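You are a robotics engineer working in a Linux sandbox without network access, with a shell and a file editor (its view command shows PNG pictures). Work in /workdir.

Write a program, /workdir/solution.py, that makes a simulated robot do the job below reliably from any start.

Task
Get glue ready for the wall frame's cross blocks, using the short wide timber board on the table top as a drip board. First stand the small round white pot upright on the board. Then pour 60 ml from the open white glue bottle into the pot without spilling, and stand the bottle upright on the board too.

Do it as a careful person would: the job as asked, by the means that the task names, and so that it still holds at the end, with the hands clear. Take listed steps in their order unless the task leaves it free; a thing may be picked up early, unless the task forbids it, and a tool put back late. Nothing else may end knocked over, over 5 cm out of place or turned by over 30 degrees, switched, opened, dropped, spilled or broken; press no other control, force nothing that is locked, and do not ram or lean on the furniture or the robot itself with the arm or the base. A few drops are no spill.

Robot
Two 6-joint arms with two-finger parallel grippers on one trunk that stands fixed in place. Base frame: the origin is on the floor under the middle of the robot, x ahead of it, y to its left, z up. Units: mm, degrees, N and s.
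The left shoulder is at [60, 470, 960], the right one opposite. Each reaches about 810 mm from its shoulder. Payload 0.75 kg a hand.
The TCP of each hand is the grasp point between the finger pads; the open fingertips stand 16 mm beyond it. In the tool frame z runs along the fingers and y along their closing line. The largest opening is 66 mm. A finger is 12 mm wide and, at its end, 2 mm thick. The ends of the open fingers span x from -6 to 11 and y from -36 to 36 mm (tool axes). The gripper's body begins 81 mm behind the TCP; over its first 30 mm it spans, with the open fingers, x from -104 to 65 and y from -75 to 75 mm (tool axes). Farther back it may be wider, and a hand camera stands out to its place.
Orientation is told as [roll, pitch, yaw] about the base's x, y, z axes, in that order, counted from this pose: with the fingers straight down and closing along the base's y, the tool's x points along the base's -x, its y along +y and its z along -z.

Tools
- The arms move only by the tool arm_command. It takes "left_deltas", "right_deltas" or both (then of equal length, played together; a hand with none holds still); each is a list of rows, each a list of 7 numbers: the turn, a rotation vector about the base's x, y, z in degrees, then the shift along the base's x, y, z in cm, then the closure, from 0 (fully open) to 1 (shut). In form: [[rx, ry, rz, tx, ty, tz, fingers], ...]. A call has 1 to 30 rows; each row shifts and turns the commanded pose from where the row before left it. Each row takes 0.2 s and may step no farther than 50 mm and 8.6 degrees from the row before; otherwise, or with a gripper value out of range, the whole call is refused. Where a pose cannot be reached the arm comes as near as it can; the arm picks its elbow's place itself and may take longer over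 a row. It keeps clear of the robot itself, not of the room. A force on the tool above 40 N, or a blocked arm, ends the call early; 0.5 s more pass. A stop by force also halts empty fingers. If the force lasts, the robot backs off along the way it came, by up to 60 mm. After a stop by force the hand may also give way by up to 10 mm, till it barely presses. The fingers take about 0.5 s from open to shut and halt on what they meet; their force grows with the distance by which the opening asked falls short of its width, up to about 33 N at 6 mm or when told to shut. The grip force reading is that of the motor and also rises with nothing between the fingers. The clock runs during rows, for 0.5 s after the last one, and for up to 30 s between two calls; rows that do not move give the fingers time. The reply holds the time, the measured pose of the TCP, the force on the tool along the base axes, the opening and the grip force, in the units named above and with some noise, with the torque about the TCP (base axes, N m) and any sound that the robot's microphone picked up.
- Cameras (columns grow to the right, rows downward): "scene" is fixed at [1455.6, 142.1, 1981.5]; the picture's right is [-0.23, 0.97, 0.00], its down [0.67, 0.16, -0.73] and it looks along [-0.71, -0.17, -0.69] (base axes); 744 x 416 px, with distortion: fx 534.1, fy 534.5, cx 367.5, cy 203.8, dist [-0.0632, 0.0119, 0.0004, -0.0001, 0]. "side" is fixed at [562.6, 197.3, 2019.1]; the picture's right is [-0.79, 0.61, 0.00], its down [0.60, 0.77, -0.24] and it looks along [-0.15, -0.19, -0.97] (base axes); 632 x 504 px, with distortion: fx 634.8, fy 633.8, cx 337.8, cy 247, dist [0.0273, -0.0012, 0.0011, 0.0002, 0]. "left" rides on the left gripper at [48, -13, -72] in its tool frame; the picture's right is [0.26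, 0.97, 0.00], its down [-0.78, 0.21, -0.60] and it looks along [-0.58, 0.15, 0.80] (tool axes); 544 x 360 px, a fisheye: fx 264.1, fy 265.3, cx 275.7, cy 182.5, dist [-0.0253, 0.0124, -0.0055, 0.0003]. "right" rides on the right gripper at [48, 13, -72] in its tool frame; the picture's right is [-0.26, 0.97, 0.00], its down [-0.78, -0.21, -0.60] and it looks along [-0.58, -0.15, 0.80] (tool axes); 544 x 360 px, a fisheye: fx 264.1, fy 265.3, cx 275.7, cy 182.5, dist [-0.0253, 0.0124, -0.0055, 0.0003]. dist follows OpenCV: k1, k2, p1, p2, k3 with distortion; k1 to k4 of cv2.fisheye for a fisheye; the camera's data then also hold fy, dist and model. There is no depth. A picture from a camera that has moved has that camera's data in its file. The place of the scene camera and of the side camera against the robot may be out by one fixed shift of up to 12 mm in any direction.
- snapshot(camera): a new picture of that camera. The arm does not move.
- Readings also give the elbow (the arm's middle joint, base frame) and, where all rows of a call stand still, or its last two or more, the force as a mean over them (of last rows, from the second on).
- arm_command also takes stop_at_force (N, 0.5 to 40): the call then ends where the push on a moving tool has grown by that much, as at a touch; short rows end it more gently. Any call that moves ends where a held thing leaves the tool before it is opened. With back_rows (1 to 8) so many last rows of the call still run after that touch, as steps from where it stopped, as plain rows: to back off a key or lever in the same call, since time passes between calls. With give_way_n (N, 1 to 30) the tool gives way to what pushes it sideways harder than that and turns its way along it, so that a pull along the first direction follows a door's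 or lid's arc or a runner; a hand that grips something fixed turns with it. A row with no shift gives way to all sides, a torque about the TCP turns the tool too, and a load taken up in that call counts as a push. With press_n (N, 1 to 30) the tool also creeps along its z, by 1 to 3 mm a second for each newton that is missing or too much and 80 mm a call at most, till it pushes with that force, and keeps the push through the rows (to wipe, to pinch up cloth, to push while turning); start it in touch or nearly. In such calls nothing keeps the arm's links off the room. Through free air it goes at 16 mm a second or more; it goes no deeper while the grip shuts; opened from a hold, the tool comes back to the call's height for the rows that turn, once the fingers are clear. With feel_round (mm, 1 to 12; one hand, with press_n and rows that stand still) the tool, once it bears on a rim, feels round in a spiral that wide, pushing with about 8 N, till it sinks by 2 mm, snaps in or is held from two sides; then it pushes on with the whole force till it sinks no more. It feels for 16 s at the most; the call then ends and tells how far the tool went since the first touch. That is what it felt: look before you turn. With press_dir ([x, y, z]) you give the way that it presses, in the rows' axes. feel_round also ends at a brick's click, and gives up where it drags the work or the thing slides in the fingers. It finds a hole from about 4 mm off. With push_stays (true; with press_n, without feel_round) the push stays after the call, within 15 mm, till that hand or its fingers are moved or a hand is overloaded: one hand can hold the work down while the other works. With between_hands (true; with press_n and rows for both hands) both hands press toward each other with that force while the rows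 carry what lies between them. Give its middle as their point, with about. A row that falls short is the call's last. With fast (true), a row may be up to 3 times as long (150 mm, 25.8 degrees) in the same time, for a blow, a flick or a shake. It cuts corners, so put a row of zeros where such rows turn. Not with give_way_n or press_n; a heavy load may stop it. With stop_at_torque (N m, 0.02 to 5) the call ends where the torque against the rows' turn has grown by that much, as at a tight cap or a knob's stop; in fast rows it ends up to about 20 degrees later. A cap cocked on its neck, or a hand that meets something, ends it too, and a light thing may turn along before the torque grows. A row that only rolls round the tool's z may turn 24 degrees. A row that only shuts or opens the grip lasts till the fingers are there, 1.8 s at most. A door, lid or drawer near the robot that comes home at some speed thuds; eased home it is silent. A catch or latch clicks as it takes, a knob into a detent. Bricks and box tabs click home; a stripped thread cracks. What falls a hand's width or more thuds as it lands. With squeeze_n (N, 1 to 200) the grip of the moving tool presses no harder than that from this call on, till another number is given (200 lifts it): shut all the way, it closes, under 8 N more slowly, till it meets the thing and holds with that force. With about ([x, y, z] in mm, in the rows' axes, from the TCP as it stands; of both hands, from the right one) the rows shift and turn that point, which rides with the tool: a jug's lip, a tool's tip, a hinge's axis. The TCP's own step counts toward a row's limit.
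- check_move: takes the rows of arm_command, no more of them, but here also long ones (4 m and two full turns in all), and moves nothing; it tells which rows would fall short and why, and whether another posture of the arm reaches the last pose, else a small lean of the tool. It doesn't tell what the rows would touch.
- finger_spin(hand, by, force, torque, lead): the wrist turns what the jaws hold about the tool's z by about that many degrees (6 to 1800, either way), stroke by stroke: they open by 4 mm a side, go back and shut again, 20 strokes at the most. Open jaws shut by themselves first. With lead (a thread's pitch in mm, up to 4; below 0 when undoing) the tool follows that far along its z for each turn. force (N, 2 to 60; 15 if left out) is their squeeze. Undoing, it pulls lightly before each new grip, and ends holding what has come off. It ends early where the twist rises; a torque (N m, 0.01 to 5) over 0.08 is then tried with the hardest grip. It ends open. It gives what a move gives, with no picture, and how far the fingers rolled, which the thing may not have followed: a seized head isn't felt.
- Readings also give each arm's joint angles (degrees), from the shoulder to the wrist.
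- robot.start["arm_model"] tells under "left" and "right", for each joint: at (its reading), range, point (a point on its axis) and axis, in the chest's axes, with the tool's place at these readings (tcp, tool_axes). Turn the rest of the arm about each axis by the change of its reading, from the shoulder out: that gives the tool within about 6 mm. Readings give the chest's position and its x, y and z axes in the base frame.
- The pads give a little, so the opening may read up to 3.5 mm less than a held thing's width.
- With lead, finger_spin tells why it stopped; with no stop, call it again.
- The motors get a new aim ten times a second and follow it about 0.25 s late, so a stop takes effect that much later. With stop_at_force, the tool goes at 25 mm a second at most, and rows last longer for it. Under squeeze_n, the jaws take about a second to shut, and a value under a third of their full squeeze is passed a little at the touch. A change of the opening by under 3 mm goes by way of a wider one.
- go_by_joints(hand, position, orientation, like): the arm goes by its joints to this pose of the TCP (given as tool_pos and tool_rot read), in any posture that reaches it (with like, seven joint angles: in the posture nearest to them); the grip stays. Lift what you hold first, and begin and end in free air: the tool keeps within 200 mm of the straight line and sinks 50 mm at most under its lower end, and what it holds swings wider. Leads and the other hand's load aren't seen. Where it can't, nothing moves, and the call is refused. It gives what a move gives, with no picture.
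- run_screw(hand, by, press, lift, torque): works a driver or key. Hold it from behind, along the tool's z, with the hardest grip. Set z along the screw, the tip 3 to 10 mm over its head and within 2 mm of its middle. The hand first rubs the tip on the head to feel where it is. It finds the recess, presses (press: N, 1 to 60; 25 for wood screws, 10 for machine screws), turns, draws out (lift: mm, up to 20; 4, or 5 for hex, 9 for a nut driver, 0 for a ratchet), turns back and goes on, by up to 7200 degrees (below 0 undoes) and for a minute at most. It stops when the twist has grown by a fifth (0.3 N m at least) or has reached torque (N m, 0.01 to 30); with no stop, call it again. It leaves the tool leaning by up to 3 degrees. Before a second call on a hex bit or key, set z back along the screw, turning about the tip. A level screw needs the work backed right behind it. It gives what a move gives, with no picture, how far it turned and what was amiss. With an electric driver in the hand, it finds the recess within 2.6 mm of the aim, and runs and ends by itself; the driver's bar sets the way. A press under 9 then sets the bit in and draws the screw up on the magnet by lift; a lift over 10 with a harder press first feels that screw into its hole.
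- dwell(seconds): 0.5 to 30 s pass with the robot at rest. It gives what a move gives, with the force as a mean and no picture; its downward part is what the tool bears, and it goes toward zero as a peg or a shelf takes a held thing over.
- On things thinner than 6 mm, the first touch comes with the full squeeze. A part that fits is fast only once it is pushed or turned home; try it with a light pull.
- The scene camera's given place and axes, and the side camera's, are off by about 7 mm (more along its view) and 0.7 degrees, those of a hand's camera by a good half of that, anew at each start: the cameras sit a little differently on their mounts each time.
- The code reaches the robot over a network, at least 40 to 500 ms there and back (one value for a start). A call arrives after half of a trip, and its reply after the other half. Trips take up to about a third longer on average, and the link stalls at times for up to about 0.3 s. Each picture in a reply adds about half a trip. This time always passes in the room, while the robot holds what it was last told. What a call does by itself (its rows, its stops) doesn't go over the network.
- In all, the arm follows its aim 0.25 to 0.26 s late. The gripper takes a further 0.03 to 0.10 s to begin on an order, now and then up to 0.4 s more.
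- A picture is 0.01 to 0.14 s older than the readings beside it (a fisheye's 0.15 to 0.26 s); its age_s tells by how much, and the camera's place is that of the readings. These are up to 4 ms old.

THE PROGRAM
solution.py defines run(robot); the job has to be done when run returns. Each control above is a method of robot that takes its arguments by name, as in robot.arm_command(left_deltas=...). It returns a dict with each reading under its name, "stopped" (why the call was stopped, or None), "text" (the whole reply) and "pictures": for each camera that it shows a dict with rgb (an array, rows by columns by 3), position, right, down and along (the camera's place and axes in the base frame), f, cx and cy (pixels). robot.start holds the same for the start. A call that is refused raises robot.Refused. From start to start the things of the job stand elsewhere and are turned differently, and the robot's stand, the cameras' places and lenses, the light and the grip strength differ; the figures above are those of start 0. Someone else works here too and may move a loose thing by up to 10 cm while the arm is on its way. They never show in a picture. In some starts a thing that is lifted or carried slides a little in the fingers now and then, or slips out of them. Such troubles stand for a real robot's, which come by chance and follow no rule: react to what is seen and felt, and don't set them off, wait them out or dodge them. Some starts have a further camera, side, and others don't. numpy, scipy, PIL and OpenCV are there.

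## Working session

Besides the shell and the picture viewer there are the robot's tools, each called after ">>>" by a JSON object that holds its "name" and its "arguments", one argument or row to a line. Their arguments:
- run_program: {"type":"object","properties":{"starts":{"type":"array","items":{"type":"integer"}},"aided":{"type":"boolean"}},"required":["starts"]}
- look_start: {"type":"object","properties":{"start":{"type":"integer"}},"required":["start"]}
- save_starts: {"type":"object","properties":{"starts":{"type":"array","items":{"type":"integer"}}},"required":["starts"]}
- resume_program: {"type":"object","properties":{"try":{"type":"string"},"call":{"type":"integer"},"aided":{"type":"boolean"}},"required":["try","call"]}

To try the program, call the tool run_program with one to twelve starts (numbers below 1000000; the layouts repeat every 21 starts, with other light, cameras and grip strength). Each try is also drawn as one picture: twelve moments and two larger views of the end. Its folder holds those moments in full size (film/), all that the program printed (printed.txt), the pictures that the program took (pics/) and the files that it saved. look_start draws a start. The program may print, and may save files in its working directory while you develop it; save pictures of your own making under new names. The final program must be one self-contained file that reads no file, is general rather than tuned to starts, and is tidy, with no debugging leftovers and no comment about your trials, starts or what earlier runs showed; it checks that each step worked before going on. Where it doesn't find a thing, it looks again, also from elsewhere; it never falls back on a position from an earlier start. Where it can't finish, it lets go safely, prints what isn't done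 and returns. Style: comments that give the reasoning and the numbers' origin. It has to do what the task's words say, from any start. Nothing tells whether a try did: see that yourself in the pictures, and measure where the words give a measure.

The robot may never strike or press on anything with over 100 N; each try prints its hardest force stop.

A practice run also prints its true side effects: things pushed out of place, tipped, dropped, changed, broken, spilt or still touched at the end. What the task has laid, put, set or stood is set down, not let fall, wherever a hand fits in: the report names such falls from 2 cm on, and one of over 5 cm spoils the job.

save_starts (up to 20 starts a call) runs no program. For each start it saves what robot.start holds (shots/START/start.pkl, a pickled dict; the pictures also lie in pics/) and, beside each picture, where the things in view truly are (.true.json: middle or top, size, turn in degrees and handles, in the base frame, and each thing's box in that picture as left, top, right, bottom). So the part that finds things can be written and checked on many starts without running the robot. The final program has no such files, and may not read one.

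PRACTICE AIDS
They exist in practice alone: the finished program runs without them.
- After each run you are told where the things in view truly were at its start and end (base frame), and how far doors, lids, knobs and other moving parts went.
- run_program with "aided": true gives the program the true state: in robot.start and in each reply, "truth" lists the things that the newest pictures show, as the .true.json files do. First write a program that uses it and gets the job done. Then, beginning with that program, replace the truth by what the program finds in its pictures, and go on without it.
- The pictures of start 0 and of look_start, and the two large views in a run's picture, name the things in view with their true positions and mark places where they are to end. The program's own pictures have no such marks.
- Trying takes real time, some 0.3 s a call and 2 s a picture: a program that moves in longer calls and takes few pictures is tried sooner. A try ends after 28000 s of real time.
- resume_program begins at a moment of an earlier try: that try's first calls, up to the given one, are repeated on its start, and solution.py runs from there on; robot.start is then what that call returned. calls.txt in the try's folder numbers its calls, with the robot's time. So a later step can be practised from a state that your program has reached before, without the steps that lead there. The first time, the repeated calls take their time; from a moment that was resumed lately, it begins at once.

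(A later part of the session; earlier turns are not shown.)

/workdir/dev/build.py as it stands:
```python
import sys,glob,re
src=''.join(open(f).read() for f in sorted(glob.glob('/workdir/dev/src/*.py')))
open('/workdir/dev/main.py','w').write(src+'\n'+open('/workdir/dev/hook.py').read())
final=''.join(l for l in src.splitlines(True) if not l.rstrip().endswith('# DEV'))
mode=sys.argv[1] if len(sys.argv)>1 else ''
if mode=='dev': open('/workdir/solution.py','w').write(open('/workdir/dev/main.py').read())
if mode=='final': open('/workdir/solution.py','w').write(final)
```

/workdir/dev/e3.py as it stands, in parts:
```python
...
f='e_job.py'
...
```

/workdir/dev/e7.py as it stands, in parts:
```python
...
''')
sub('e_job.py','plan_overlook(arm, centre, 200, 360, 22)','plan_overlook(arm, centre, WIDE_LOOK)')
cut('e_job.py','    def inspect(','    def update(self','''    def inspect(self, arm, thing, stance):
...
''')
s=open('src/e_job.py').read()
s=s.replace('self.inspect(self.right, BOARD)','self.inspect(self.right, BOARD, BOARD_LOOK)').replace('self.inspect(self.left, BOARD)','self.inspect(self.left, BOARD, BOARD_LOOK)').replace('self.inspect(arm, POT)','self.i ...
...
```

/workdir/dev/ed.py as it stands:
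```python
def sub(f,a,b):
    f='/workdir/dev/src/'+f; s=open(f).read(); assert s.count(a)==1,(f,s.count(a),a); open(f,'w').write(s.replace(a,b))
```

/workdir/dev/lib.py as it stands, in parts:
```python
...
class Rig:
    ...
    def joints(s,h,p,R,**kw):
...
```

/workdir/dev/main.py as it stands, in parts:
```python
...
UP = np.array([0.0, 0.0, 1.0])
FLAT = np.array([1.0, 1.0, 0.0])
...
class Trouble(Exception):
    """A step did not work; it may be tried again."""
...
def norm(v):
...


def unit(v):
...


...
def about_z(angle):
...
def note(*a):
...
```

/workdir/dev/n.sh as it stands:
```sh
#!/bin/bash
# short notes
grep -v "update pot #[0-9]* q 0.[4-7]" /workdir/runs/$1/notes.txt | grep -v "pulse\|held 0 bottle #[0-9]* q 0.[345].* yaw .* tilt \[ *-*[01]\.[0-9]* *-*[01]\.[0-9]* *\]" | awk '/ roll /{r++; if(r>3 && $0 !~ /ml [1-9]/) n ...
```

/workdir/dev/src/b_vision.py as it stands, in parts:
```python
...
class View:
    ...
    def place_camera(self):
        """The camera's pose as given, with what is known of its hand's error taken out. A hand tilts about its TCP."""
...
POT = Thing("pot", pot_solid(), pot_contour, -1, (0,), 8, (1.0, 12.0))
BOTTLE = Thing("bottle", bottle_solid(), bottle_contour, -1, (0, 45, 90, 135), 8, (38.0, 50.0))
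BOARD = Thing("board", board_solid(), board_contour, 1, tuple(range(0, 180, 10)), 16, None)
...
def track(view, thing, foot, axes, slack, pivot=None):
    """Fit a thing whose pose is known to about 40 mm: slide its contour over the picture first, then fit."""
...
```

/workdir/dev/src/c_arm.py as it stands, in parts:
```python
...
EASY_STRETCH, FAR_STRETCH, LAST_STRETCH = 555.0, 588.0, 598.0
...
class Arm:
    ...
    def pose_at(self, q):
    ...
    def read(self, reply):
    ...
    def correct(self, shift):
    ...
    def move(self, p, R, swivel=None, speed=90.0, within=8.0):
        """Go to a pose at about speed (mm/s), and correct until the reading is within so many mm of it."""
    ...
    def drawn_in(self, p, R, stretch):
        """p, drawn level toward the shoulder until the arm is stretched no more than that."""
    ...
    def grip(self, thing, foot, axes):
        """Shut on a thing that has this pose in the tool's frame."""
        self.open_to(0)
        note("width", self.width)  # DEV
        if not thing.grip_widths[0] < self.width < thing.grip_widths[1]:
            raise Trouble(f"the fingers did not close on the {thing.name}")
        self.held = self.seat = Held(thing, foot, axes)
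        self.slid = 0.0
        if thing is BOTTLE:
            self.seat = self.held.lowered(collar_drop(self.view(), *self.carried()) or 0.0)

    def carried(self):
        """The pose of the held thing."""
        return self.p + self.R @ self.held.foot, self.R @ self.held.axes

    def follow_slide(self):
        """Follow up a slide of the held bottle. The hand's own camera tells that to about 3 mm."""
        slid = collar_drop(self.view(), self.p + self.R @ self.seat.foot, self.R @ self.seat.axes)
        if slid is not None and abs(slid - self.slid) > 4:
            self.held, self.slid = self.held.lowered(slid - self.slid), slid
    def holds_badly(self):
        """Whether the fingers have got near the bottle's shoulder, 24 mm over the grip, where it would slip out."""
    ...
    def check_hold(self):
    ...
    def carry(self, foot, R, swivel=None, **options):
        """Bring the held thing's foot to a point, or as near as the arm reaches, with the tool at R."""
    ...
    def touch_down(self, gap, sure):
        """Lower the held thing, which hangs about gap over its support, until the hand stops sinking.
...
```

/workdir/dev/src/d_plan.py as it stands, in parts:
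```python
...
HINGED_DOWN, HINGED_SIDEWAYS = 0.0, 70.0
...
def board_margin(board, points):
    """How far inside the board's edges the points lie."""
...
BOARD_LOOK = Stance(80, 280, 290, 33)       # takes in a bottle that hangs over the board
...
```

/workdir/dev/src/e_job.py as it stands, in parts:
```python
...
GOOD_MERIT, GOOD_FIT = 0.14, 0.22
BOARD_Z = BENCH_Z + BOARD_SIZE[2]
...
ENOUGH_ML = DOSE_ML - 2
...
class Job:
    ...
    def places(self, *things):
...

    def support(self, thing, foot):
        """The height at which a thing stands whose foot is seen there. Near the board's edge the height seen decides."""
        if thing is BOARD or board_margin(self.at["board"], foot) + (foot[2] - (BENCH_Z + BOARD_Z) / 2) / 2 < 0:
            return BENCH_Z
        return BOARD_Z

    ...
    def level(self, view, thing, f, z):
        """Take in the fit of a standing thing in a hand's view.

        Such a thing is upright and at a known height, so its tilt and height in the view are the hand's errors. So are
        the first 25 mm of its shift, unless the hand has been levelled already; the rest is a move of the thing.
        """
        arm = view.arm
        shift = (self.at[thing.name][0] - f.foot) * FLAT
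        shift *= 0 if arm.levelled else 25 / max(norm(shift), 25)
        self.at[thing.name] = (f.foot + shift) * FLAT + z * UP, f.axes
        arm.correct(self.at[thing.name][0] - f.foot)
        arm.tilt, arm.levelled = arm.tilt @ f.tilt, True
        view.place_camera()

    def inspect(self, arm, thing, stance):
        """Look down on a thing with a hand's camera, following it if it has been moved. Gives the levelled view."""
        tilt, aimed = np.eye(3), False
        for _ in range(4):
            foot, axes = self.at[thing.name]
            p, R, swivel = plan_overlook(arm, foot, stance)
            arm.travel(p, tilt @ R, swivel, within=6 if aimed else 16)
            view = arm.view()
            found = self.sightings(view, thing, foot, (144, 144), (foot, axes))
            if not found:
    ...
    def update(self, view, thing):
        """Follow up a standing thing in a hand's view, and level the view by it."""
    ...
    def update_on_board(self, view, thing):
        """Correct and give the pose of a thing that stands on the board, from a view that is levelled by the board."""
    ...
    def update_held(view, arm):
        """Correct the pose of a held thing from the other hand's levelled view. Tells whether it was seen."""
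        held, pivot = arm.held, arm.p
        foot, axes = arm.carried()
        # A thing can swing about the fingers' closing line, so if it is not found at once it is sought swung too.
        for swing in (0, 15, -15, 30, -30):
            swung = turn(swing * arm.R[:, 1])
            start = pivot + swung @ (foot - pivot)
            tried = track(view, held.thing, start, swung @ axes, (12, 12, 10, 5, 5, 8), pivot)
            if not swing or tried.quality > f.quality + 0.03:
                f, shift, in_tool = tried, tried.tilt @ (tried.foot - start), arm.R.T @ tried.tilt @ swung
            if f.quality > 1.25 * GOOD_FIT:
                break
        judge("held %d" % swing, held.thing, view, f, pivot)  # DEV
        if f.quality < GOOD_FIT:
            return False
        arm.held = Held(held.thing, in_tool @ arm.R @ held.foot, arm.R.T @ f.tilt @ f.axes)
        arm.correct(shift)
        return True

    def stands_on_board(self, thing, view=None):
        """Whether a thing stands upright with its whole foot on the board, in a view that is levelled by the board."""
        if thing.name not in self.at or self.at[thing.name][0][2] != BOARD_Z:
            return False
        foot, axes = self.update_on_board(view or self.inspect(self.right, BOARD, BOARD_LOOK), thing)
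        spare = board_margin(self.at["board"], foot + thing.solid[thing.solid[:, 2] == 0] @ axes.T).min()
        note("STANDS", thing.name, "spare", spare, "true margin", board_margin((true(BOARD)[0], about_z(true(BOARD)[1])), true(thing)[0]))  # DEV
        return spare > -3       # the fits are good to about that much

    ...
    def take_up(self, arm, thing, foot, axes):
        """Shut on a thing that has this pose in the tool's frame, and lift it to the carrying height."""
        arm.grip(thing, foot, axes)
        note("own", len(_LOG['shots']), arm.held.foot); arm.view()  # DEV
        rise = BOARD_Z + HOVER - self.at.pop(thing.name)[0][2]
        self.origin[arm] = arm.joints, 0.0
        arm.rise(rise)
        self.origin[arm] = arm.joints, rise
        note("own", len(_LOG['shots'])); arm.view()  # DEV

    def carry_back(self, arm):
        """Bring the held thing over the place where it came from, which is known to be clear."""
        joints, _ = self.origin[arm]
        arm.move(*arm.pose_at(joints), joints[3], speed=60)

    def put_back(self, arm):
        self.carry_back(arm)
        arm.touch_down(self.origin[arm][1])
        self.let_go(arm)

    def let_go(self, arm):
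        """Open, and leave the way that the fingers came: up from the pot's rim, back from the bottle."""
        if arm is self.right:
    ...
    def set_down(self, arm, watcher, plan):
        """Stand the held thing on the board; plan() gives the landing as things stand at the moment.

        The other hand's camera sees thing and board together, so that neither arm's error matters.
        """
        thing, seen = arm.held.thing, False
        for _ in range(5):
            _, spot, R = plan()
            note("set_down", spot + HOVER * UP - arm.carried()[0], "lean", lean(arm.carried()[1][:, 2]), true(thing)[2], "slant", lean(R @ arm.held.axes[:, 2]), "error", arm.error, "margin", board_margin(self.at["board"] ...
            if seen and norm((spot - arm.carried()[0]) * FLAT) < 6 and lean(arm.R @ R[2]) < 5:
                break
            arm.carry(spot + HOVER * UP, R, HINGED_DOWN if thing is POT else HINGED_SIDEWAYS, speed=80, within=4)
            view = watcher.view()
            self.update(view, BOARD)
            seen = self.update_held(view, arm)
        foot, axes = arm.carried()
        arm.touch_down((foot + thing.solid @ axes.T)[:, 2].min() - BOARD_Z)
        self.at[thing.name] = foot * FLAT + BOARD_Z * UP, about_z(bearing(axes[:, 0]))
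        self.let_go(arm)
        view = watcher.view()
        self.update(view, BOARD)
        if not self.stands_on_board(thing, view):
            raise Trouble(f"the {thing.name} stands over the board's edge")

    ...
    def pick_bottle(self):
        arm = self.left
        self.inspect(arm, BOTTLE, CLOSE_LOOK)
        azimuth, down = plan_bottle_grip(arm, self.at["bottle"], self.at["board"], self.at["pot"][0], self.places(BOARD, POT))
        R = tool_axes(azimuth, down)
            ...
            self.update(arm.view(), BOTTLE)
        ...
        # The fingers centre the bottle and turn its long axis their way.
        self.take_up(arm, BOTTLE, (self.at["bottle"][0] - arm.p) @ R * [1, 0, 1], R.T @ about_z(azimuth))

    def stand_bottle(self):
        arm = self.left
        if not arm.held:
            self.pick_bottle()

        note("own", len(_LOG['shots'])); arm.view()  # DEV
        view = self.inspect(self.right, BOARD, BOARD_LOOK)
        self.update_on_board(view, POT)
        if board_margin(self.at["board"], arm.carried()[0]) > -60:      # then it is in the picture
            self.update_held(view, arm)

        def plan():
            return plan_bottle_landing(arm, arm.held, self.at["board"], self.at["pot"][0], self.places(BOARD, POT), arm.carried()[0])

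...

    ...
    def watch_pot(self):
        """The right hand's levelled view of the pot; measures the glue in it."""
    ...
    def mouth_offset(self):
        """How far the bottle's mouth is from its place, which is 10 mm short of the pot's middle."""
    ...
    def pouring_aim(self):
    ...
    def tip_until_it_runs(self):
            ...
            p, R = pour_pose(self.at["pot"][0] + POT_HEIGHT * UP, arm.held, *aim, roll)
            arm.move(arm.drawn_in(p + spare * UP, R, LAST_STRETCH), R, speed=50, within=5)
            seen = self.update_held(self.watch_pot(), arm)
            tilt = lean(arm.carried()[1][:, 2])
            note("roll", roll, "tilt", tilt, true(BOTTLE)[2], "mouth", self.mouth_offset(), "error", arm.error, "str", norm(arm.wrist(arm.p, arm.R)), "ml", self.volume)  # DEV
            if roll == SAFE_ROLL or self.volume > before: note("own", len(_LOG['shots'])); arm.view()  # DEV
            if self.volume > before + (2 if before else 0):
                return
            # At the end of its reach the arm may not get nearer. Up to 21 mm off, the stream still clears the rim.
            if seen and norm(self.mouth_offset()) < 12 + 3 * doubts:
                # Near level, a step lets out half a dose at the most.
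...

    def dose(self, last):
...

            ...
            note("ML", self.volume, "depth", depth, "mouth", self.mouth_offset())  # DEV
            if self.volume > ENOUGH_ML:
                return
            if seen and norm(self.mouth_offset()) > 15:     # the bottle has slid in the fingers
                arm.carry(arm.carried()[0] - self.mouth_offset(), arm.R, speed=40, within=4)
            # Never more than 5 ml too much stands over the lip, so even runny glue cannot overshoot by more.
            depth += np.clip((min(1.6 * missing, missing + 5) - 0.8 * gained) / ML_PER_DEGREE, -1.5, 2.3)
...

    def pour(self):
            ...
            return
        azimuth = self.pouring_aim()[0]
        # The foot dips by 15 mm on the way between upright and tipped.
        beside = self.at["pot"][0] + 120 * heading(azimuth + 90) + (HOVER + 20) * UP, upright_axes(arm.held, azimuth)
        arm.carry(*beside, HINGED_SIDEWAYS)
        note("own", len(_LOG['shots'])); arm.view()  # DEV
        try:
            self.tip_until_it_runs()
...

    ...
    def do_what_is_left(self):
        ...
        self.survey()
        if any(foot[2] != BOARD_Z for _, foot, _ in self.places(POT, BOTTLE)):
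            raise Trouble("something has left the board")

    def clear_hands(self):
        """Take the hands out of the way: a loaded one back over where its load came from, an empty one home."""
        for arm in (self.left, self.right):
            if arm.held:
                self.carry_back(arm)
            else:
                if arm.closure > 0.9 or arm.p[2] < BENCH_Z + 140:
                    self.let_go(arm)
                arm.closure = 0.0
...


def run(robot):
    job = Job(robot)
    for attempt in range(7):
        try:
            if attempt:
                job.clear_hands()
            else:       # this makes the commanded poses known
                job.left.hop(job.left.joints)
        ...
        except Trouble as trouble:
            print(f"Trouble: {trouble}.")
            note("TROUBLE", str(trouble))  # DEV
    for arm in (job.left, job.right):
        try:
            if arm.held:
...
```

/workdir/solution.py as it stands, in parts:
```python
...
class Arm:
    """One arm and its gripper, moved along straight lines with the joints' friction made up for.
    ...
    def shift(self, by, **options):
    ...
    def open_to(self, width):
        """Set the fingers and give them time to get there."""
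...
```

```bash
cd /workdir/dev; cat > e9.py <<'E'
from ed import sub
import re
s=open('src/e_job.py').read()
s=''.join(l for l in s.splitlines(True) if 'note("own"' not in l)
open('src/e_job.py','w').write(s)
sub('e_job.py','''        arm.tilt, arm.levelled = arm.tilt @ f.tilt, True
        view.place_camera()
''','''        arm.tilt, arm.levelled = arm.tilt @ f.tilt, True
        view.place_camera()
        if thing is BOARD and self.on_board(POT):
            # Seen broadside, the board tells its distance badly. The round pot on it tells that to about 3 mm.
            pot = track(view, POT, *self.at["pot"], (15, 15, 15, 1, 1, 1))
            ray = unit(self.at["board"][0] - view.eye)
            nearer = (BOARD_Z - pot.foot[2]) / ray[2]
            note("ranged", nearer, pot.quality)  # DEV
            if pot.quality > GOOD_FIT and abs(nearer) < 35:
                arm.correct(nearer * ray)
                view.place_camera()
''')
sub('e_job.py','''    def support(self, thing, foot):''','''    def on_board(self, thing):
        return thing.name in self.at and self.at[thing.name][0][2] == BOARD_Z

    def support(self, thing, foot):''')
sub('e_job.py','''        if thing.name not in self.at or self.at[thing.name][0][2] != BOARD_Z:
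            return False''','''        if not self.on_board(thing):
            return False''')
sub('e_job.py','''        if any(foot[2] != BOARD_Z for _, foot, _ in self.places(POT, BOTTLE)):''','''        if not (self.on_board(POT) and self.on_board(BOTTLE)):''')
sub('e_job.py','''        held, pivot = arm.held, arm.p
        foot, axes = arm.carried()
        # A thing can swing about the fingers' closing line, so if it is not found at once it is sought swung too.
        for swing in (0, 15, -15, 30, -30):
''','''        held, pivot = arm.held, arm.p
        foot, axes = arm.carried()
        # The pinched pot can swing about the fingers' closing line, so if it is not found at once it is sought swung too.
        for swing in (0, 15, -15, 30, -30) if held.thing is POT else (0,):
''')
sub('e_job.py','''        joints, _ = self.origin[arm]
        arm.move(*arm.pose_at(joints), joints[3], speed=60)

    def put_back(self, arm):
        self.carry_back(arm)
        arm.touch_down(self.origin[arm][1])
        self.let_go(arm)
''','''        joints, _ = self.origin[arm]
        p, R = arm.pose_at(joints)
        if norm((p - arm.p) * FLAT) > 20:
            arm.move(p + max(arm.slid, 0) * UP, R, joints[3], speed=60)

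    def put_back(self, arm):
        self.carry_back(arm)
        arm.touch_down(self.origin[arm][1], sure=0)
        self.let_go(arm)
''')
sub('e_job.py','''            view = watcher.view()
            self.update(view, BOARD)
            seen = self.update_held(view, arm)
        foot, axes = arm.carried()
        arm.touch_down((foot + thing.solid @ axes.T)[:, 2].min() - BOARD_Z)
''','''            if thing is BOTTLE:
                arm.follow_slide()
            view = watcher.view()
            self.update(view, BOARD)
            seen.append(self.update_held(view, arm))
        if not any(seen):
            raise Trouble(f"the {thing.name} cannot be seen over the board")
        foot, axes = arm.carried()
        gap = (foot + thing.solid @ axes.T)[:, 2].min() - BOARD_Z
        arm.touch_down(gap, sure=gap - 14)
''')
sub('e_job.py','''        thing, seen = arm.held.thing, False
''','''        thing, seen = arm.held.thing, [False]
''')
sub('e_job.py','''            if seen and norm((spot - arm.carried()[0])''','''            if seen[-1] and norm((spot - arm.carried()[0])''')
sub('e_job.py','''R.T @ about_z(azimuth))

    def stand_bottle(self):
        arm = self.left
        if not arm.held:
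            self.pick_bottle()

''','''R.T @ about_z(azimuth))
        arm.check_hold()

    def stand_bottle(self):
        arm = self.left
        if not arm.held:
            self.pick_bottle()
''')
sub('e_job.py','''            self.update_held(view, arm)

        def plan():
            return plan_bottle_landing''','''            self.update_held(view, arm)
        arm.follow_slide()

        def plan():
            return plan_bottle_landing''')
sub('e_job.py','''        view = self.inspect(self.right, BOARD, BOARD_LOOK)
        self.update_on_board(view, POT)
        if board_margin(self.at["board"], arm.carried()[0]) > -60:      # then it is in the picture
            self.update_held(view, arm)
        arm.follow_slide()
''','''        view = self.inspect(self.right, BOARD, BOARD_LOOK)
        self.update_on_board(view, POT)
        arm.follow_slide()
        if board_margin(self.at["board"], arm.carried()[0]) > -60:      # then it is in the picture
            self.update_held(view, arm)
''')
sub('e_job.py','''            arm.move(arm.drawn_in(p + spare * UP, R, LAST_STRETCH), R, speed=50, within=5)
            seen = self.update_held(self.watch_pot(), arm)
''','''            arm.move(arm.drawn_in(p + spare * UP, R, LAST_STRETCH), R, speed=50, within=5)
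            if self.volume == before and roll % 3 == 99: pass
            seen = self.update_held(self.watch_pot(), arm)
''')
sub('e_job.py','''            if self.volume == before and roll % 3 == 99: pass
''','')
sub('e_job.py','''            if self.volume > before + (2 if before else 0):
                return
''','''            if self.volume > before + (2 if before else 0):
                return
            arm.check_hold()
''')
sub('e_job.py','''            if self.volume > ENOUGH_ML:
                return
            if seen and norm(self.mouth_offset()) > 15:     # the bottle has slid in the fingers
''','''            if self.volume > ENOUGH_ML:
                return
            arm.check_hold()
            if seen and norm(self.mouth_offset()) > 15:
''')
sub('e_job.py','''        azimuth = self.pouring_aim()[0]
''','''        arm.check_hold()
        azimuth = self.pouring_aim()[0]
''')
sub('e_job.py','''        arm.carry(*beside, HINGED_SIDEWAYS)
''','''        arm.carry(*beside, HINGED_SIDEWAYS)
        arm.check_hold()
''')
sub('e_job.py','''        for arm in (self.left, self.right):
            if arm.held:
                self.carry_back(arm)
''','''        for arm in (self.left, self.right):
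            if arm.held and arm.holds_badly():
                self.put_back(arm)
            if arm.held:
                self.carry_back(arm)
''')
sub('e_job.py','''    job = Job(robot)
    for attempt in range(7):
        try:
            if attempt:
                job.clear_hands()
''','''    job, troubles = Job(robot), []
    # Each attempt takes stock afresh and does what is left. A trouble that keeps coming back is not one of chance.
    while len(troubles) < 10 and not any(troubles.count(trouble) > 3 for trouble in troubles):
        try:
            if troubles:
                job.clear_hands()
''')
sub('e_job.py','''            print(f"Trouble: {trouble}.")
            note("TROUBLE", str(trouble))  # DEV
''','''            print(f"Trouble: {trouble}.")
            troubles.append(str(trouble))
            note("TROUBLE", str(trouble))  # DEV
''')
E
python3 e9.py; python3 build.py; sed -n '/def tip_until/,/def do_what/p' src/e_job.py
```

```text
    def tip_until_it_runs(self):
        """Tip the bottle step by step, keeping its mouth over the pot, until the glue in the pot grows."""
        arm, before, roll, doubts = self.left, self.volume, SAFE_ROLL, 0
        spare = 25      # the loaded arm sags by up to that much unseen
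        while True:
            if roll == SAFE_ROLL:
                aim = self.pouring_aim()
            p, R = pour_pose(self.at["pot"][0] + POT_HEIGHT * UP, arm.held, *aim, roll)
            arm.move(arm.drawn_in(p + spare * UP, R, LAST_STRETCH), R, speed=50, within=5)
            seen = self.update_held(self.watch_pot(), arm)
            tilt = lean(arm.carried()[1][:, 2])
            note("roll", roll, "tilt", tilt, true(BOTTLE)[2], "mouth", self.mouth_offset(), "error", arm.error, "str", norm(arm.wrist(arm.p, arm.R)), "ml", self.volume)  # DEV
            if self.volume > before + (2 if before else 0):
                return
            arm.check_hold()
            # At the end of its reach the arm may not get nearer. Up to 21 mm off, the stream still clears the rim.
            if seen and norm(self.mouth_offset()) < 12 + 3 * doubts:
                # Near level, a step lets out half a dose at the most.
                roll, doubts = roll + (6.0 if tilt < 72 else DOSE_ML / 2 / ML_PER_DEGREE), 0
            else:
                doubts += 1
            spare = 0 if seen else spare
            if doubts > 3:
                raise Trouble("the bottle's mouth cannot be seen over the pot")
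            if roll > 125:
                raise Trouble("no glue comes out of the bottle")

    def dose(self, last):
        """Pour in pulses, beginning with the bottle just running; last is what the pot held before it ran.

        Falling glue heaps up in the pot and hides 5 to 10 ml, so the bottle is tipped back for each measurement.
        A pulse lets out a good half of what stands over the lip; the rest is allowed for in the next one.
        """
        arm = self.left
        depth = arm.tipping()
        for _ in range(16):
            arm.roll(depth - 9 - arm.tipping(), 5.0)
            self.robot.dwell(seconds=0.8)
            seen = self.update_held(self.watch_pot(), arm)
            missing, gained = DOSE_ML - self.volume, max(self.volume - last, 0)
            note("ML", self.volume, "depth", depth, "mouth", self.mouth_offset())  # DEV
            if self.volume > ENOUGH_ML:
                return
            arm.check_hold()
            if seen and norm(self.mouth_offset()) > 15:
                arm.carry(arm.carried()[0] - self.mouth_offset(), arm.R, speed=40, within=4)
            # Never more than 5 ml too much stands over the lip, so even runny glue cannot overshoot by more.
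            depth += np.clip((min(1.6 * missing, missing + 5) - 0.8 * gained) / ML_PER_DEGREE, -1.5, 2.3)
            last = self.volume
            arm.roll(depth - arm.tipping(), 2.0)
            note("pulse", arm.tipping(), true(BOTTLE)[2])  # DEV
            self.robot.dwell(seconds=1.5)
        raise Trouble("no more glue comes out of the bottle")

    def pour(self):
        arm = self.left
        if not arm.held:
            self.pick_bottle()
        before = self.volume = glue_volume(self.inspect(self.right, POT, GLUE_LOOK), self.at["pot"][0])
        if before > ENOUGH_ML:
            return
        arm.check_hold()
        azimuth = self.pouring_aim()[0]
        # The foot dips by 15 mm on the way between upright and tipped.
        beside = self.at["pot"][0] + 120 * heading(azimuth + 90) + (HOVER + 20) * UP, upright_axes(arm.held, azimuth)
        arm.carry(*beside, HINGED_SIDEWAYS)
        arm.check_hold()
        try:
            self.tip_until_it_runs()
            self.dose(before)
        finally:
            if arm.held:    # stop the glue first, and let the last drip fall into the pot
                arm.roll(min(SAFE_ROLL - arm.tipping(), 0), 6.0)
                arm.carry(*beside, speed=60, within=12)

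    # The whole.

    def do_what_is_left(self):
```

```bash
cd /workdir/dev; cat > e10.py <<'E'
from ed import sub
sub('e_job.py','''                return
            arm.check_hold()
            # At the end''','''                return
            # At the end''')
sub('e_job.py','''R, speed=50, within=5)
            seen = self.update_held(self.watch_pot(), arm)
''','''R, speed=50, within=5)
            arm.check_hold()
            seen = self.update_held(self.watch_pot(), arm)
''')
sub('e_job.py','''                return
            arm.check_hold()
            if seen and norm''','''                return
            if seen and norm''')
sub('e_job.py','''            self.robot.dwell(seconds=0.8)
''','''            self.robot.dwell(seconds=0.6)
            arm.check_hold()
''')
E
python3 e10.py; python3 build.py dev
cat > fake.py <<'E'

_FAKE = [32, 58, 10]
_rise = Arm.rise
def _fake_rise(self, by):
    if self.held and self.held.thing is BOTTLE and _FAKE:
        dz = _FAKE.pop(0); held = self.held; z = self.p[2]
        self.open_to(56); self.shift(dz * UP, speed=40, within=3); self.open_to(0); self.held = held
        note("FAKED", self.p[2] - z, self.width)
        by -= dz
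    _rise(self, by)
Arm.rise = _fake_rise
E
cat fake.py >> ../solution.py
```

```text
(no output)
```

>>> {"name": "run_program", "arguments": {
  "starts": [8,10],
  "aided": true
}}

```text
start 8: the program ran to its end; ended at 418 s after 236 calls; force stops 0; side effects: none; picture: runs/023_start8/film.png
truly, at the start (base frame, mm): glue pot middle [624.0, -229.0, 923.0], turned -114.0 degrees; dusty timber offcut middle [540.0, -19.0, 919.0], turned -90.0 degrees; glue bottle middle [579.0, 229.0, 984.0], turned 81.0 degrees
truly, at the end (base frame, mm): glue pot middle [537.0, -63.0, 961.0], turned -99.0 degrees; dusty timber offcut middle [540.0, -19.0, 919.0], turned -90.0 degrees; glue bottle middle [543.0, 43.0, 1022.0], turned 153.0 degrees
truly, parts that move: clamp screw turns from 0 (shut) to 5400 (open) degrees: 0 at the start, 0 to 0 on the way, 0 at the end
Trouble: the bottle has slid in the fingers.
Trouble: the bottle has slid in the fingers.
Done: pot and bottle stand on the board, with 60 ml of glue in the pot.

start 10: the program ran to its end; ended at 872 s after 325 calls; force stops 0; side effects: glue bottle tipped; spilled 46 ml or g; glue bottle was dropped, not set down; something was spilt; picture: runs/023_start10/film.png
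truly, at the start (base frame, mm): glue pot middle [599.0, -259.0, 923.0], turned -3.0 degrees; dusty timber offcut middle [645.0, 58.0, 919.0], turned -169.0 degrees; glue bottle middle [590.0, 232.0, 984.0], turned 28.0 degrees
truly, at the end (base frame, mm): glue pot middle [568.0, 26.0, 961.0], turned -4.0 degrees; dusty timber offcut middle [645.0, 58.0, 919.0], turned -169.0 degrees; glue bottle middle [861.0, 117.0, 922.0], turned 29.0 degrees
truly, parts that move: clamp screw turns from 0 (shut) to 5400 (open) degrees: 0 at the start, 0 to 0 on the way, 0 at the end; clamp pad slides from 0 (shut) to 60 (open) mm: 0 at the start, 0 to 0 on the way, 0 at the end
Trouble: the pot is not where it was.
Trouble: the bottle has slid in the fingers.
Trouble: the bottle has slid in the fingers.
Trouble: the bottle is not where it was.
Trouble: the bottle is nowhere to be seen.
Trouble: the bottle is nowhere to be seen.
Trouble: the bottle is nowhere to be seen.
Trouble: the bottle is nowhere to be seen.
Not done: the bottle is not on the board.
```

```bash
cd /workdir/dev; ./n.sh 023_start8 150 | grep -v "collar" | head -120; grep collar ../runs/023_start8/notes.txt | tr '\n' ';'
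```

```text
[2] located board [ 8.8 11.1  0. ] [0.37, 0.15, 0.32]
[2] located pot [-11.8  -8.7   0. ] [0.33, 0.43]
[2] located bottle [11.4  9.4  0. ] [0.28, 0.26]
[15] inspect [0.53, 0.53, 0.53, 0.53] board #6 q 0.43 err [-5.4  8.9 -2.1] yaw 1.23 tilt [-2.3  0.8]
[15] aim [21.2 21.7  2.4]
[26] inspect [0.62, 0.62] pot #7 q 0.48 err [-1.6 -0.   6.5] yaw  tilt [-1.4 -1.4]
[26] aim [13.4  9.5  8.5]
[26] plan pot 55 -1 23.19
[41] confirm pot #9 q 0.32 err [-10.5 -10.7   3.4] yaw  tilt [-2.1 -0.2]
[47] width 5.0
[49] set_down [-63.7 187.9   0.7] lean 1.88 1 slant 5.0 error [ -2.6 -11.9   1.2] margin 70.0 stretch 558.77
[53] update board #10 q 0.4 err [ 5.4 14.6 -0.5] yaw 0.62 tilt [-0.   0.1]
[53] held 0 pot #10 q 0.51 err [ 9.3 12.7 -2.3] yaw  tilt [4.4 1.9]
[53] set_down [-18.  -26.4  -1.4] lean 8.21 7 slant 0.0 error [13.2 13.2 -4.1] margin 70.0 stretch 557.65
[56] update board #11 q 0.4 err [ 5.3 14.3 -0.5] yaw 0.49 tilt [0.  0.1]
[56] held 0 pot #11 q 0.54 err [ 7.5 12.1 -3.8] yaw  tilt [ 0.7 -0. ]
[56] set_down [1.2 1.7 3.5] lean 0.48 3 slant 0.0 error [13.8 12.  -6.6] margin 70.0 stretch 559.99
[64] touch at -8.42 [ 0.3  0.8  0.4  0.2  0.4 -0.6] [ 0.1 -0.6 -0.1 -0.3 -0.1  0.3]
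[69] update board #12 q 0.42 err [ 5.8 13.1 -0.7] yaw 0.46 tilt [0.2 0.1]
[69] ranged 4.74 0.48
[69] on board pot #12 q 0.49 err [10.1  7.9  1.7] yaw  tilt [1.  0.6]
[69] STANDS pot spare 31.82 true margin 67.0
[73] inspect [0.47, 0.47, 0.45] bottle #13 q 0.38 err [ 2.3 -5.2 -4.3] yaw -4.97 tilt [-0.4  2.6]
[73] aim [-5.4 23.7  1.4]
[86] inspect [0.47, 0.46, 0.45] bottle #14 q 0.38 err [10.  11.3  0.7] yaw -2.31 tilt [-0.7  2.6]
[86] aim [ 8.3 -2.7 -1.9]
[86] plan bottle [  0.6 268.7  20. ]
[109] update bottle #15 q 0.38 err [5.  0.8 5.5] yaw -3.23 tilt [0.7 2.4]
[113] update bottle #16 q 0.39 err [ 9.4 12.3  0.1] yaw -1.46 tilt [0.5 2.3]
[117] width 43.1
[121] FAKED 36.7 33.8
[122] TROUBLE the bottle has slid in the fingers
[130] touch at 35.3 [-0.2  0.1 -0.6  1.4 -0.5 -0.8] [-0.  -0.4 -0.3 -1.   0.1 -0.1]
[154] located board [-10.5  -7.2   0. ] [0.39, 0.39, 0.21, 0.48, 0.48]
[154] located pot [-11.2  -7.3   0. ] [0.59, 0.59, 0.59, 0.95, 0.95]
[154] located bottle [11.   9.5  0. ] [0.25, 0.21]
[168] inspect [0.47, 0.47, 0.47, 0.14] board #21 q 0.48 err [-0.5 -1.7  5.8] yaw 0.78 tilt [ 0.2 -1.2]
[168] ranged 5.07 0.58
[168] aim [22.1 17.4 10.6]
[168] on board pot #21 q 0.58 err [-8.5 -2.7  0.7] yaw  tilt [-0.6  0.1]
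[168] STANDS pot spare 31.6 true margin 67.0
[177] inspect [0.46, 0.46, 0.46] bottle #22 q 0.39 err [ 2.4 -4.6 -5.8] yaw -6.01 tilt [-0.4  2.6]
[177] aim [-11.1  23.9  -0.7]
[190] inspect [0.47, 0.46, 0.46] bottle #23 q 0.38 err [10.2 10.5  1.1] yaw -1.83 tilt [-0.6  3.1]
[190] aim [ 5.  -1.  -1.4]
[190] plan bottle [  0.5 269.2  20. ]
[215] update bottle #24 q 0.37 err [4.4 0.8 6.3] yaw -4.91 tilt [1.  2.3]
[218] update bottle #25 q 0.36 err [ 9.5 12.4 -0.8] yaw -3.48 tilt [0.3 2.3]
[222] width 42.6
[228] FAKED 59.8 17.8
[228] TROUBLE the bottle has slid in the fingers
[233] touch at 55.6 [-0.2 -0.2 -0.5  1.1 -0.1 -0.4] [ 0.1 -0.7  0.3 -0.9  0.1  0. ]
[254] located board [-10.5  -7.3   0. ] [0.39, 0.39, 0.21, 0.48, 0.48, 0.16]
[254] located pot [-11.2  -7.3   0. ] [0.59, 0.59, 0.59, 0.95, 0.95]
[254] located bottle [11.2  9.8  0. ] [0.26, 0.21]
[268] inspect [0.46, 0.46, 0.46, 0.15] board #30 q 0.48 err [ 1.7 -3.9  6.6] yaw 1.02 tilt [-0.2 -1.3]
[268] ranged 5.19 0.58
[268] aim [21.8 21.   6.6]
[268] on board pot #30 q 0.58 err [-10.6  -2.1   0.7] yaw  tilt [-0.8 -0.3]
[268] STANDS pot spare 31.0 true margin 67.0
[277] inspect [0.48, 0.48, 0.47] bottle #31 q 0.39 err [ 1.8 -5.  -5.3] yaw -6.0 tilt [-0.1  2.3]
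[277] aim [-4.2 22.4 -0.3]
[277] plan bottle [  0.7 270.   15. ]
[300] update bottle #32 q 0.37 err [4.3 2.3 4.2] yaw -4.4 tilt [0.6 2.6]
[304] update bottle #33 q 0.4 err [ 9.7 11.9  0.4] yaw -5.07 tilt [0.3 2.6]
[309] width 42.6
[313] FAKED 9.2 42.3
[318] inspect [0.89, 0.89] pot #36 q 0.61 err [-0.4 -2.5  6.6] yaw  tilt [-1.1 -1.6]
[318] aim [10.9 11.9  5.9]
[332] held 0 bottle #40 q 0.53 err [28.2 63.8 18.9] yaw -0.31 tilt [ 0.9 -3.6]
[332] roll 62.0 tilt 60.92 61 mouth [-14.6  -5.5   0. ] error [-4.5  1.7 -6.4] str 554.37 ml 0.0
[334] roll 62.0 tilt 61.19 61 mouth [-0.7 -2.7  0. ] error [-4.7  0.3 -6.6] str 551.93 ml 0.0
[336] roll 68.0 tilt 68.44 68 mouth [0.6 2.2 0. ] error [-3.1  4.6 -9.9] str 550.34 ml 0.0
[349] roll 87.85 tilt 87.87 86 mouth [0.4 1.  0. ] error [ -2.2   6.7 -10. ] str 558.68 ml 1.0
[352] ML 9.8 depth 87.98 mouth [4.2 0.  0. ]
[359] ML 34.52 depth 90.28 mouth [ 4.  -0.1  0. ]
[366] ML 43.35 depth 91.1 mouth [ 1.8 -4.4  0. ]
[373] ML 60.33 depth 92.23 mouth [ 1.2 -3.4  0. ]
[383] inspect [0.35, 0.35, 0.34, 0.25, 0.16] board #67 q 0.46 err [-1.3 -4.2  6. ] yaw 1.12 tilt [-1.  -1.5]
[383] ranged 6.06 0.54
[383] aim [10.1 19.2  0.9]
[383] on board pot #67 q 0.54 err [-9.5 -2.8  0.4] yaw  tilt [-0.5 -0.2]
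[383] set_down [-39.6  17.  -15.1] lean 2.87 3 slant 0.0 error [ -6.9   2.  -10. ] margin 60.0 stretch 497.44
[388] update board #70 q 0.46 err [-8.5 -2.1 -0.5] yaw 1.06 tilt [-0.  0.]
[388] ranged 1.76 0.54
[388] set_down [ 1.7  4.1 -2.1] lean 0.42 0 slant 0.0 error [ -6.9   3.9 -10.7] margin 60.0 stretch 497.23
[397] touch at -6.33 [-0.2  0.4  0.2 -0.8  0.1  0.5] [ 0.  -0.2 -0.1  0.3  0.3 -0.5]
[401] update board #71 q 0.46 err [-7.8 -1.3 -0.7] yaw 1.03 tilt [-0.1  0. ]
[401] ranged 0.95 0.54
[401] on board bottle #71 q 0.45 err [-7.2  9.9 -7.3] yaw 4.04 tilt [-0.1 -0.3]
[401] STANDS bottle spare 35.26 true margin 67.0
[418] located board [-10.6  -7.3   0. ] [0.37, 0.37, 0.4, 0.4]
[418] located pot [-11.2  -7.4   0. ] [0.34, 0.34, 0.85, 0.85]
[418] located bottle [-10.1  -6.    0. ] [0.44, 0.44, 0.42, 0.62, 0.62]
[117] collar -1.0 2.0 0.79;[122] collar 39.0 0.0 0.79;[222] collar 0.0 1.0 0.79;[228] collar 63.0 -12.0 0.31;[309] collar 0.0 1.0 0.8;[315] collar 9.0 2.0 0.8;[318] collar 6.0 2.0 0.8;[326] collar 9.0 1.0 0.8;[332] collar 8.0 2.0 0.75;[334] collar 9.0 3.0 0.8;[336] collar 9.0 3.0 0.78;[338] collar 8.0 3.0 0.79;[340] collar 8.0 2.0 0.78;[342] collar 8.0 2.0 0.79;[344] collar 8.0 3.0 0.78;[345] collar 8.0 3.0 0.78;[347] collar 8.0 3.0 0.77;[349] collar 8.0 2.0 0.76;[352] collar 8.0 1.0 0.79;[359] collar 8.0 3.0 0.78;[366] collar 8.0 2.0 0.78;[373] collar 8.0 2.0 0.78;[383] collar 6.0 0.0 0.8;[388] collar 8.0 1.0 0.8;
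```

```bash
cd /workdir/dev; ./n.sh 023_start10 170 | head -190
```

```text
[2] located board [14.8 11.3  0. ] [0.4, 0.29]
[2] located pot [12.   9.2  0. ] [0.38, 0.45]
[2] located bottle [16.8 13.6  0. ] [0.29, 0.29, 0.31]
[16] inspect [0.64, 0.64, 0.64, 0.63] board #6 q 0.55 err [ -6.2  -7.3 -13.6] yaw 1.22 tilt [-3.9  1.8]
[16] aim [21.4 44.4 12.2]
[21] inspect [0.67, 0.67, 0.66, 0.66] board #7 q 0.55 err [ 9.3  8.3 -4. ] yaw 0.12 tilt [-4.1  2. ]
[21] aim [-2.   1.3  0.4]
[32] inspect [0.61, 0.61] pot #8 q 0.47 err [-9.7  9.7 -8.9] yaw  tilt [-3.3 -0.1]
[32] aim [-22.6  -2.7 -18. ]
[34] inspect [0.61, 0.61] pot #9 q 0.47 err [9.3 8.9 1.5] yaw  tilt [-3.6 -0.3]
[34] aim [ 4.7  0.2 -4.4]
[34] plan pot 55 -1 22.69
[49] confirm pot #11 q 0.37 err [-0.1 27.8  0.7] yaw  tilt [-3.8 -0.8]
[49] TROUBLE the pot is not where it was
[64] located board [14.8 11.2  0. ] [0.6, 0.6, 0.44, 0.44]
[64] located pot [11.8  9.5  0. ] [0.41, 0.46]
[64] located bottle [16.1 13.4  0. ] [0.46, 0.46, 0.46, 0.44, 0.44]
[78] inspect [0.66, 0.66, 0.66, 0.66] board #14 q 0.56 err [ -3.7  -9.1 -13.3] yaw 0.84 tilt [-4.2  2.6]
[78] aim [ 6.7 50.7 17.3]
[82] inspect [0.66, 0.66, 0.66, 0.66] board #15 q 0.55 err [ 7.5  9.8 -3.4] yaw 0.07 tilt [-4.4  2. ]
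[82] aim [-1.2  6.5 -0.2]
[91] inspect [0.67, 0.67, 0.67] pot #16 q 0.5 err [-8.5 10.1 -8.1] yaw  tilt [-3.2  0.3]
[91] aim [-20.6  -3.1 -15.2]
[94] inspect [0.65, 0.65, 0.65] pot #17 q 0.49 err [ 9.4 10.1  0.9] yaw  tilt [-3.6  0.1]
[94] aim [ 1.5 -0.4 -0.5]
[94] plan pot 55 -1 17.09
[107] confirm pot #19 q 0.37 err [11.9  7.2  0.8] yaw  tilt [-3.5 -0.8]
[110] width 4.2
[112] set_down [-47.9 344.4  11.2] lean 3.72 1 slant 15.0 error [11.8  4.4 -0.3] margin 52.5 stretch 575.17
[118] update board #20 q 0.52 err [13.9 11.3 -0.3] yaw 0.14 tilt [0.1 0.1]
[118] held 0 pot #20 q 0.58 err [21.2 18.8 19.5] yaw  tilt [4.7 3.6]
[118] set_down [-12.6  -9.4 -13.2] lean 15.44 16 slant 15.0 error [26.3 10.7  8.3] margin 52.5 stretch 561.26
[121] update board #21 q 0.51 err [14.1 10.8 -0.2] yaw 0.13 tilt [0.1 0. ]
[121] held 0 pot #21 q 0.6 err [20.  20.  22.2] yaw  tilt [ 0.5 -0.2]
[121] set_down [ 5.9  7.7 -0.5] lean 15.46 16 slant 15.0 error [26.3 11.3  8.4] margin 60.0 stretch 571.9
[124] update board #22 q 0.51 err [14.1 10.8 -0. ] yaw 0.14 tilt [ 0. -0.]
[124] held 0 pot #22 q 0.58 err [20.2 20.4 24. ] yaw  tilt [-0.2 -0. ]
[124] set_down [ 1.8 -1.3 -2.8] lean 14.87 15 slant 15.0 error [25.9 12.6  9.7] margin 60.0 stretch 570.68
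[128] touch at 5.05 [ 0.7 -0.4  0.8  0.1  0.5 -0.4] [ 0.3 -1.4  0.5 -0.7 -0.1  0.5]
[134] update board #23 q 0.51 err [14.2 10.6 -0.1] yaw 0.14 tilt [0. 0.]
[134] ranged 14.3 0.51
[134] on board pot #23 q 0.52 err [22.2  4.7  1.9] yaw  tilt [1. 1.]
[134] STANDS pot spare 17.31 true margin 53.28
[138] inspect [0.49, 0.48] bottle #24 q 0.43 err [  5.1 -12.9 -15. ] yaw -2.27 tilt [-3.   3.7]
[138] aim [-6.  47.7 12.5]
[149] inspect [0.48, 0.48, 0.48, 0.18] bottle #25 q 0.43 err [13.8  9.2  5. ] yaw -0.85 tilt [-3.1  3.8]
[149] aim [ 7.3  0.5 -2.6]
[149] plan bottle [ 1.5 27.2 20. ]
[173] update bottle #26 q 0.37 err [ 9.5 27.6  4.7] yaw 1.0 tilt [-3.  -1.3]
[177] update bottle #27 q 0.45 err [14.1  5.8 -1.6] yaw 1.42 tilt [-2.9 -1.9]
[181] width 39.9
[181] collar 2.0 -8.0 0.78
[187] FAKED 34.1 31.6
[188] collar 32.0 -6.0 0.83
[188] TROUBLE the bottle has slid in the fingers
[190] touch at 63.3 [-0.3 -0.6  0.1  1.   0.1 -0.6] [-0.3 -3.1 -0.9  0.2  0.6 -0. ]
[209] located board [14.9 11.4  0. ] [0.39, 0.39, 0.38, 0.37]
[209] located pot [14.  11.7  0. ] [0.77, 0.77, 0.86, 0.85]
[209] located bottle [16.6 17.   0. ] [0.33, 0.33, 0.32, 0.26]
[224] inspect [0.47, 0.46, 0.46, 0.46] board #32 q 0.48 err [ -7.2   8.7 -14.9] yaw 0.93 tilt [-2.1 -1. ]
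[224] ranged 8.98 0.57
[224] aim [-24.7  -7.7 -18. ]
[224] on board pot #32 q 0.57 err [16.  17.1  1.1] yaw  tilt [-0.8 -0.2]
[224] STANDS pot spare 18.44 true margin 53.28
[235] inspect [0.49, 0.49] bottle #33 q 0.43 err [  5.4 -12.2 -12.4] yaw 0.8 tilt [-3.4  3.5]
[235] aim [ 3.9 48.4 12.7]
[246] inspect [0.47, 0.47, 0.47] bottle #34 q 0.43 err [13.   9.7  2.2] yaw -1.21 tilt [-3.4  3.9]
[246] aim [ 4.9 -3.1 -2.3]
[246] plan bottle [ 1.4 22.8 20. ]
[270] update bottle #35 q 0.44 err [11.6 27.1  3.8] yaw -2.56 tilt [-2.7 -1.9]
[274] update bottle #36 q 0.45 err [13.1  7.1  0. ] yaw -0.71 tilt [-3.2 -2. ]
[278] width 39.8
[278] collar 2.0 -8.0 0.8
[283] FAKED 60.1 14.2
[284] collar 58.0 3.0 0.19
[284] TROUBLE the bottle has slid in the fingers
[289] touch at 61.2 [-0.1  0.5  0.3 -0.5 -0.4 -0.6] [-0.1 -2.8 -1.1  0.3  0.3  0.5]
[305] located board [14.9 11.4  0. ] [0.39, 0.39, 0.38, 0.38]
[305] located pot [14.  11.7  0. ] [0.77, 0.77, 0.86, 0.85]
[305] located bottle [17.3 16.5  0. ] [0.32, 0.32, 0.32, 0.24]
[319] inspect [0.46, 0.46, 0.46, 0.46] board #41 q 0.48 err [ -7.    9.9 -15.6] yaw 1.16 tilt [-2.1 -0.8]
[319] ranged 8.84 0.57
[319] aim [-15.6  -7.3 -18.6]
[319] on board pot #41 q 0.57 err [15.7 16.5  1.3] yaw  tilt [-0.8 -0.3]
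[319] STANDS pot spare 18.47 true margin 53.28
[329] inspect [0.48, 0.48] bottle #42 q 0.43 err [  7.  -12.7 -12.7] yaw -0.79 tilt [-3.3  3.5]
[329] aim [-0.8 48.6 11.8]
[339] inspect [0.48, 0.48, 0.48] bottle #43 q 0.43 err [13.6 10.2  2. ] yaw 0.38 tilt [-3.1  3.7]
[339] aim [ 2.8 -0.3 -0.7]
[339] plan bottle [ 1.4 24.4 20. ]
[362] update bottle #44 q 0.39 err [11.5 27.3  5.4] yaw 0.65 tilt [-2.9 -1.1]
[366] update bottle #45 q 0.44 err [14.4  7.2 -1.8] yaw 1.63 tilt [-2.9 -2.1]
[369] width 40.1
[369] collar 1.0 -8.0 0.8
[373] FAKED 8.8 39.7
[375] collar 9.0 -8.0 0.81
[378] inspect [0.88, 0.88] pot #48 q 0.6 err [-12.5   9.1  -8.6] yaw  tilt [-3.1 -1.7]
[378] aim [-18.7 -15.4 -19.9]
[382] inspect [0.89, 0.89] pot #49 q 0.61 err [ 8.5 11.1 -0.5] yaw  tilt [-3.3 -2. ]
[382] aim [ 0.6 -3.2 -3.1]
[382] collar 3.0 -9.0 0.81
[385] collar 8.0 -8.0 0.79
[391] collar 8.0 -8.0 0.71
[391] held 0 bottle #53 q 0.37 err [37.4 75.6 22.7] yaw -1.25 tilt [2.2 0.2]
[391] roll 62.0 tilt 59.69 58 mouth [-11.3  15.4   0. ] error [-4.3  5.6  2. ] str 515.93 ml 0.0
[393] collar 9.0 -7.0 0.74
[393] held 0 bottle #55 q 0.45 err [39.6 87.  21. ] yaw 2.34 tilt [-2.2 -1.7]
[393] roll 62.0 tilt 58.22 58 mouth [ 0.2 11.1  0. ] error [-2.3 15.  -4.4] str 522.72 ml 0.0
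[395] collar 8.0 -7.0 0.74
[395] roll 68.0 tilt 64.88 64 mouth [-0.2  1.   0. ] error [-1.6 17.3 -6.2] str 530.32 ml 0.0
[398] collar 9.0 -6.0 0.6
[400] collar 8.0 -7.0 0.68
[402] collar 8.0 -7.0 0.75
[404] collar 8.0 -7.0 0.71
[406] collar 8.0 -7.0 0.68
[407] collar 8.0 -7.0 0.71
[410] collar 8.0 -7.0 0.72
[411] collar 8.0 -7.0 0.75
[411] roll 93.85 tilt 89.66 88 mouth [-0.3 -1.2  0. ] error [ 0.7 19.5 -5.7] str 537.37 ml 1.49
[414] collar 8.0 -7.0 0.75
[414] held 0 bottle #75 q 0.42 err [54.5 93.  26.5] yaw 1.39 tilt [-0.6  2.3]
[414] ML 25.79 depth 94.15 mouth [ 2.6 -5.3  0. ]
[421] collar 8.0 -7.0 0.71
[421] ML 43.77 depth 95.58 mouth [ 2.3 -3.9  0. ]
[428] collar 8.0 -7.0 0.71
[428] ML 54.82 depth 96.1 mouth [ 2.3 -3.2  0. ]
[435] collar 8.0 -6.0 0.69
[435] ML 57.18 depth 96.06 mouth [ 2.8 -0.1  0. ]
[441] collar 7.0 -7.0 0.71
[441] ML 58.68 depth 96.26 mouth [2.8 1.2 0. ]
[451] inspect [0.44, 0.44, 0.44, 0.43] board #84 q 0.48 err [-11.4   6.8 -17. ] yaw 0.83 tilt [-2.3 -1.7]
[451] ranged 10.89 0.52
[451] aim [-30.1  -4.3 -22.9]
[455] inspect [0.42, 0.42, 0.4] board #85 q 0.49 err [ 11.4  17.7 -11.6] yaw 1.07 tilt [-2.4 -1.7]
[455] ranged 12.45 0.51
[455] aim [-9.  -1.8 -4.3]
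[455] on board pot #85 q 0.51 err [18.2 18.8  1.9] yaw  tilt [-1.2  0.4]
[455] collar 6.0 -10.0 0.79
[455] set_down [ 83.3 -54.2 -14.8] lean 1.11 0 slant 1.75 error [-3.5 11.5 -7.8] margin 55.0 stretch 574.04
[462] collar 8.0 -9.0 0.8
[462] update board #88 q 0.43 err [17.3 17.5 -1.6] yaw 1.44 tilt [-0.2  0.2]
[462] ranged 4.35 0.55
[462] set_down [-13.7  -5.   -1.3] lean 4.05 4 slant 1.75 error [ 3.1 24.8 -7.4] margin 55.0 stretch 574.41
[466] collar 8.0 -9.0 0.81
[466] update board #90 q 0.43 err [19.3 20.8 -1.8] yaw 1.68 tilt [-0.3  0.3]
[466] ranged 2.93 0.55
[466] set_down [-1.7  0.1 -3.1] lean 2.64 2 slant 1.75 error [ 5.3 29.5 -7.1] margin 55.0 stretch 574.46
[472] touch at 14.5 [-0.3 -0.7 -0.5  0.1  0.1  0.3] [-0.1 -3.8  0.1  1.4 -0.6 -1.4]
[477] update board #91 q 0.42 err [21.4 23.5 -1.3] yaw 1.65 tilt [-0.2  0.2]
[477] ranged 2.01 0.51
[477] on board bottle #91 q 0.13 err [-185.2  -63.6   37.2] yaw -50.4 tilt [-4.4  3.3]
[477] TROUBLE the bottle is not where it was
[491] located board [14.7 11.4  0. ] [0.38, 0.38, 0.33, 0.33, 0.2]
[491] located pot [14.  11.9  0. ] [0.61, 0.61, 0.76, 0.76]
[589] TROUBLE the bottle is nowhere to be seen
[591] located board [14.8 11.4  0. ] [0.38, 0.38, 0.33, 0.33]
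[591] located pot [14. 12.  0.] [0.61, 0.61, 0.75, 0.75]
[684] TROUBLE the bottle is nowhere to be seen
[687] located board [14.8 11.4  0. ] [0.38, 0.38, 0.33, 0.33]
[687] located pot [14. 12.  0.] [0.61, 0.61, 0.75, 0.75]
[778] TROUBLE the bottle is nowhere to be seen
[780] located board [14.8 11.4  0. ] [0.38, 0.38, 0.33, 0.33]
[780] located pot [14. 12.  0.] [0.62, 0.61, 0.76, 0.75]
[870] TROUBLE the bottle is nowhere to be seen
```

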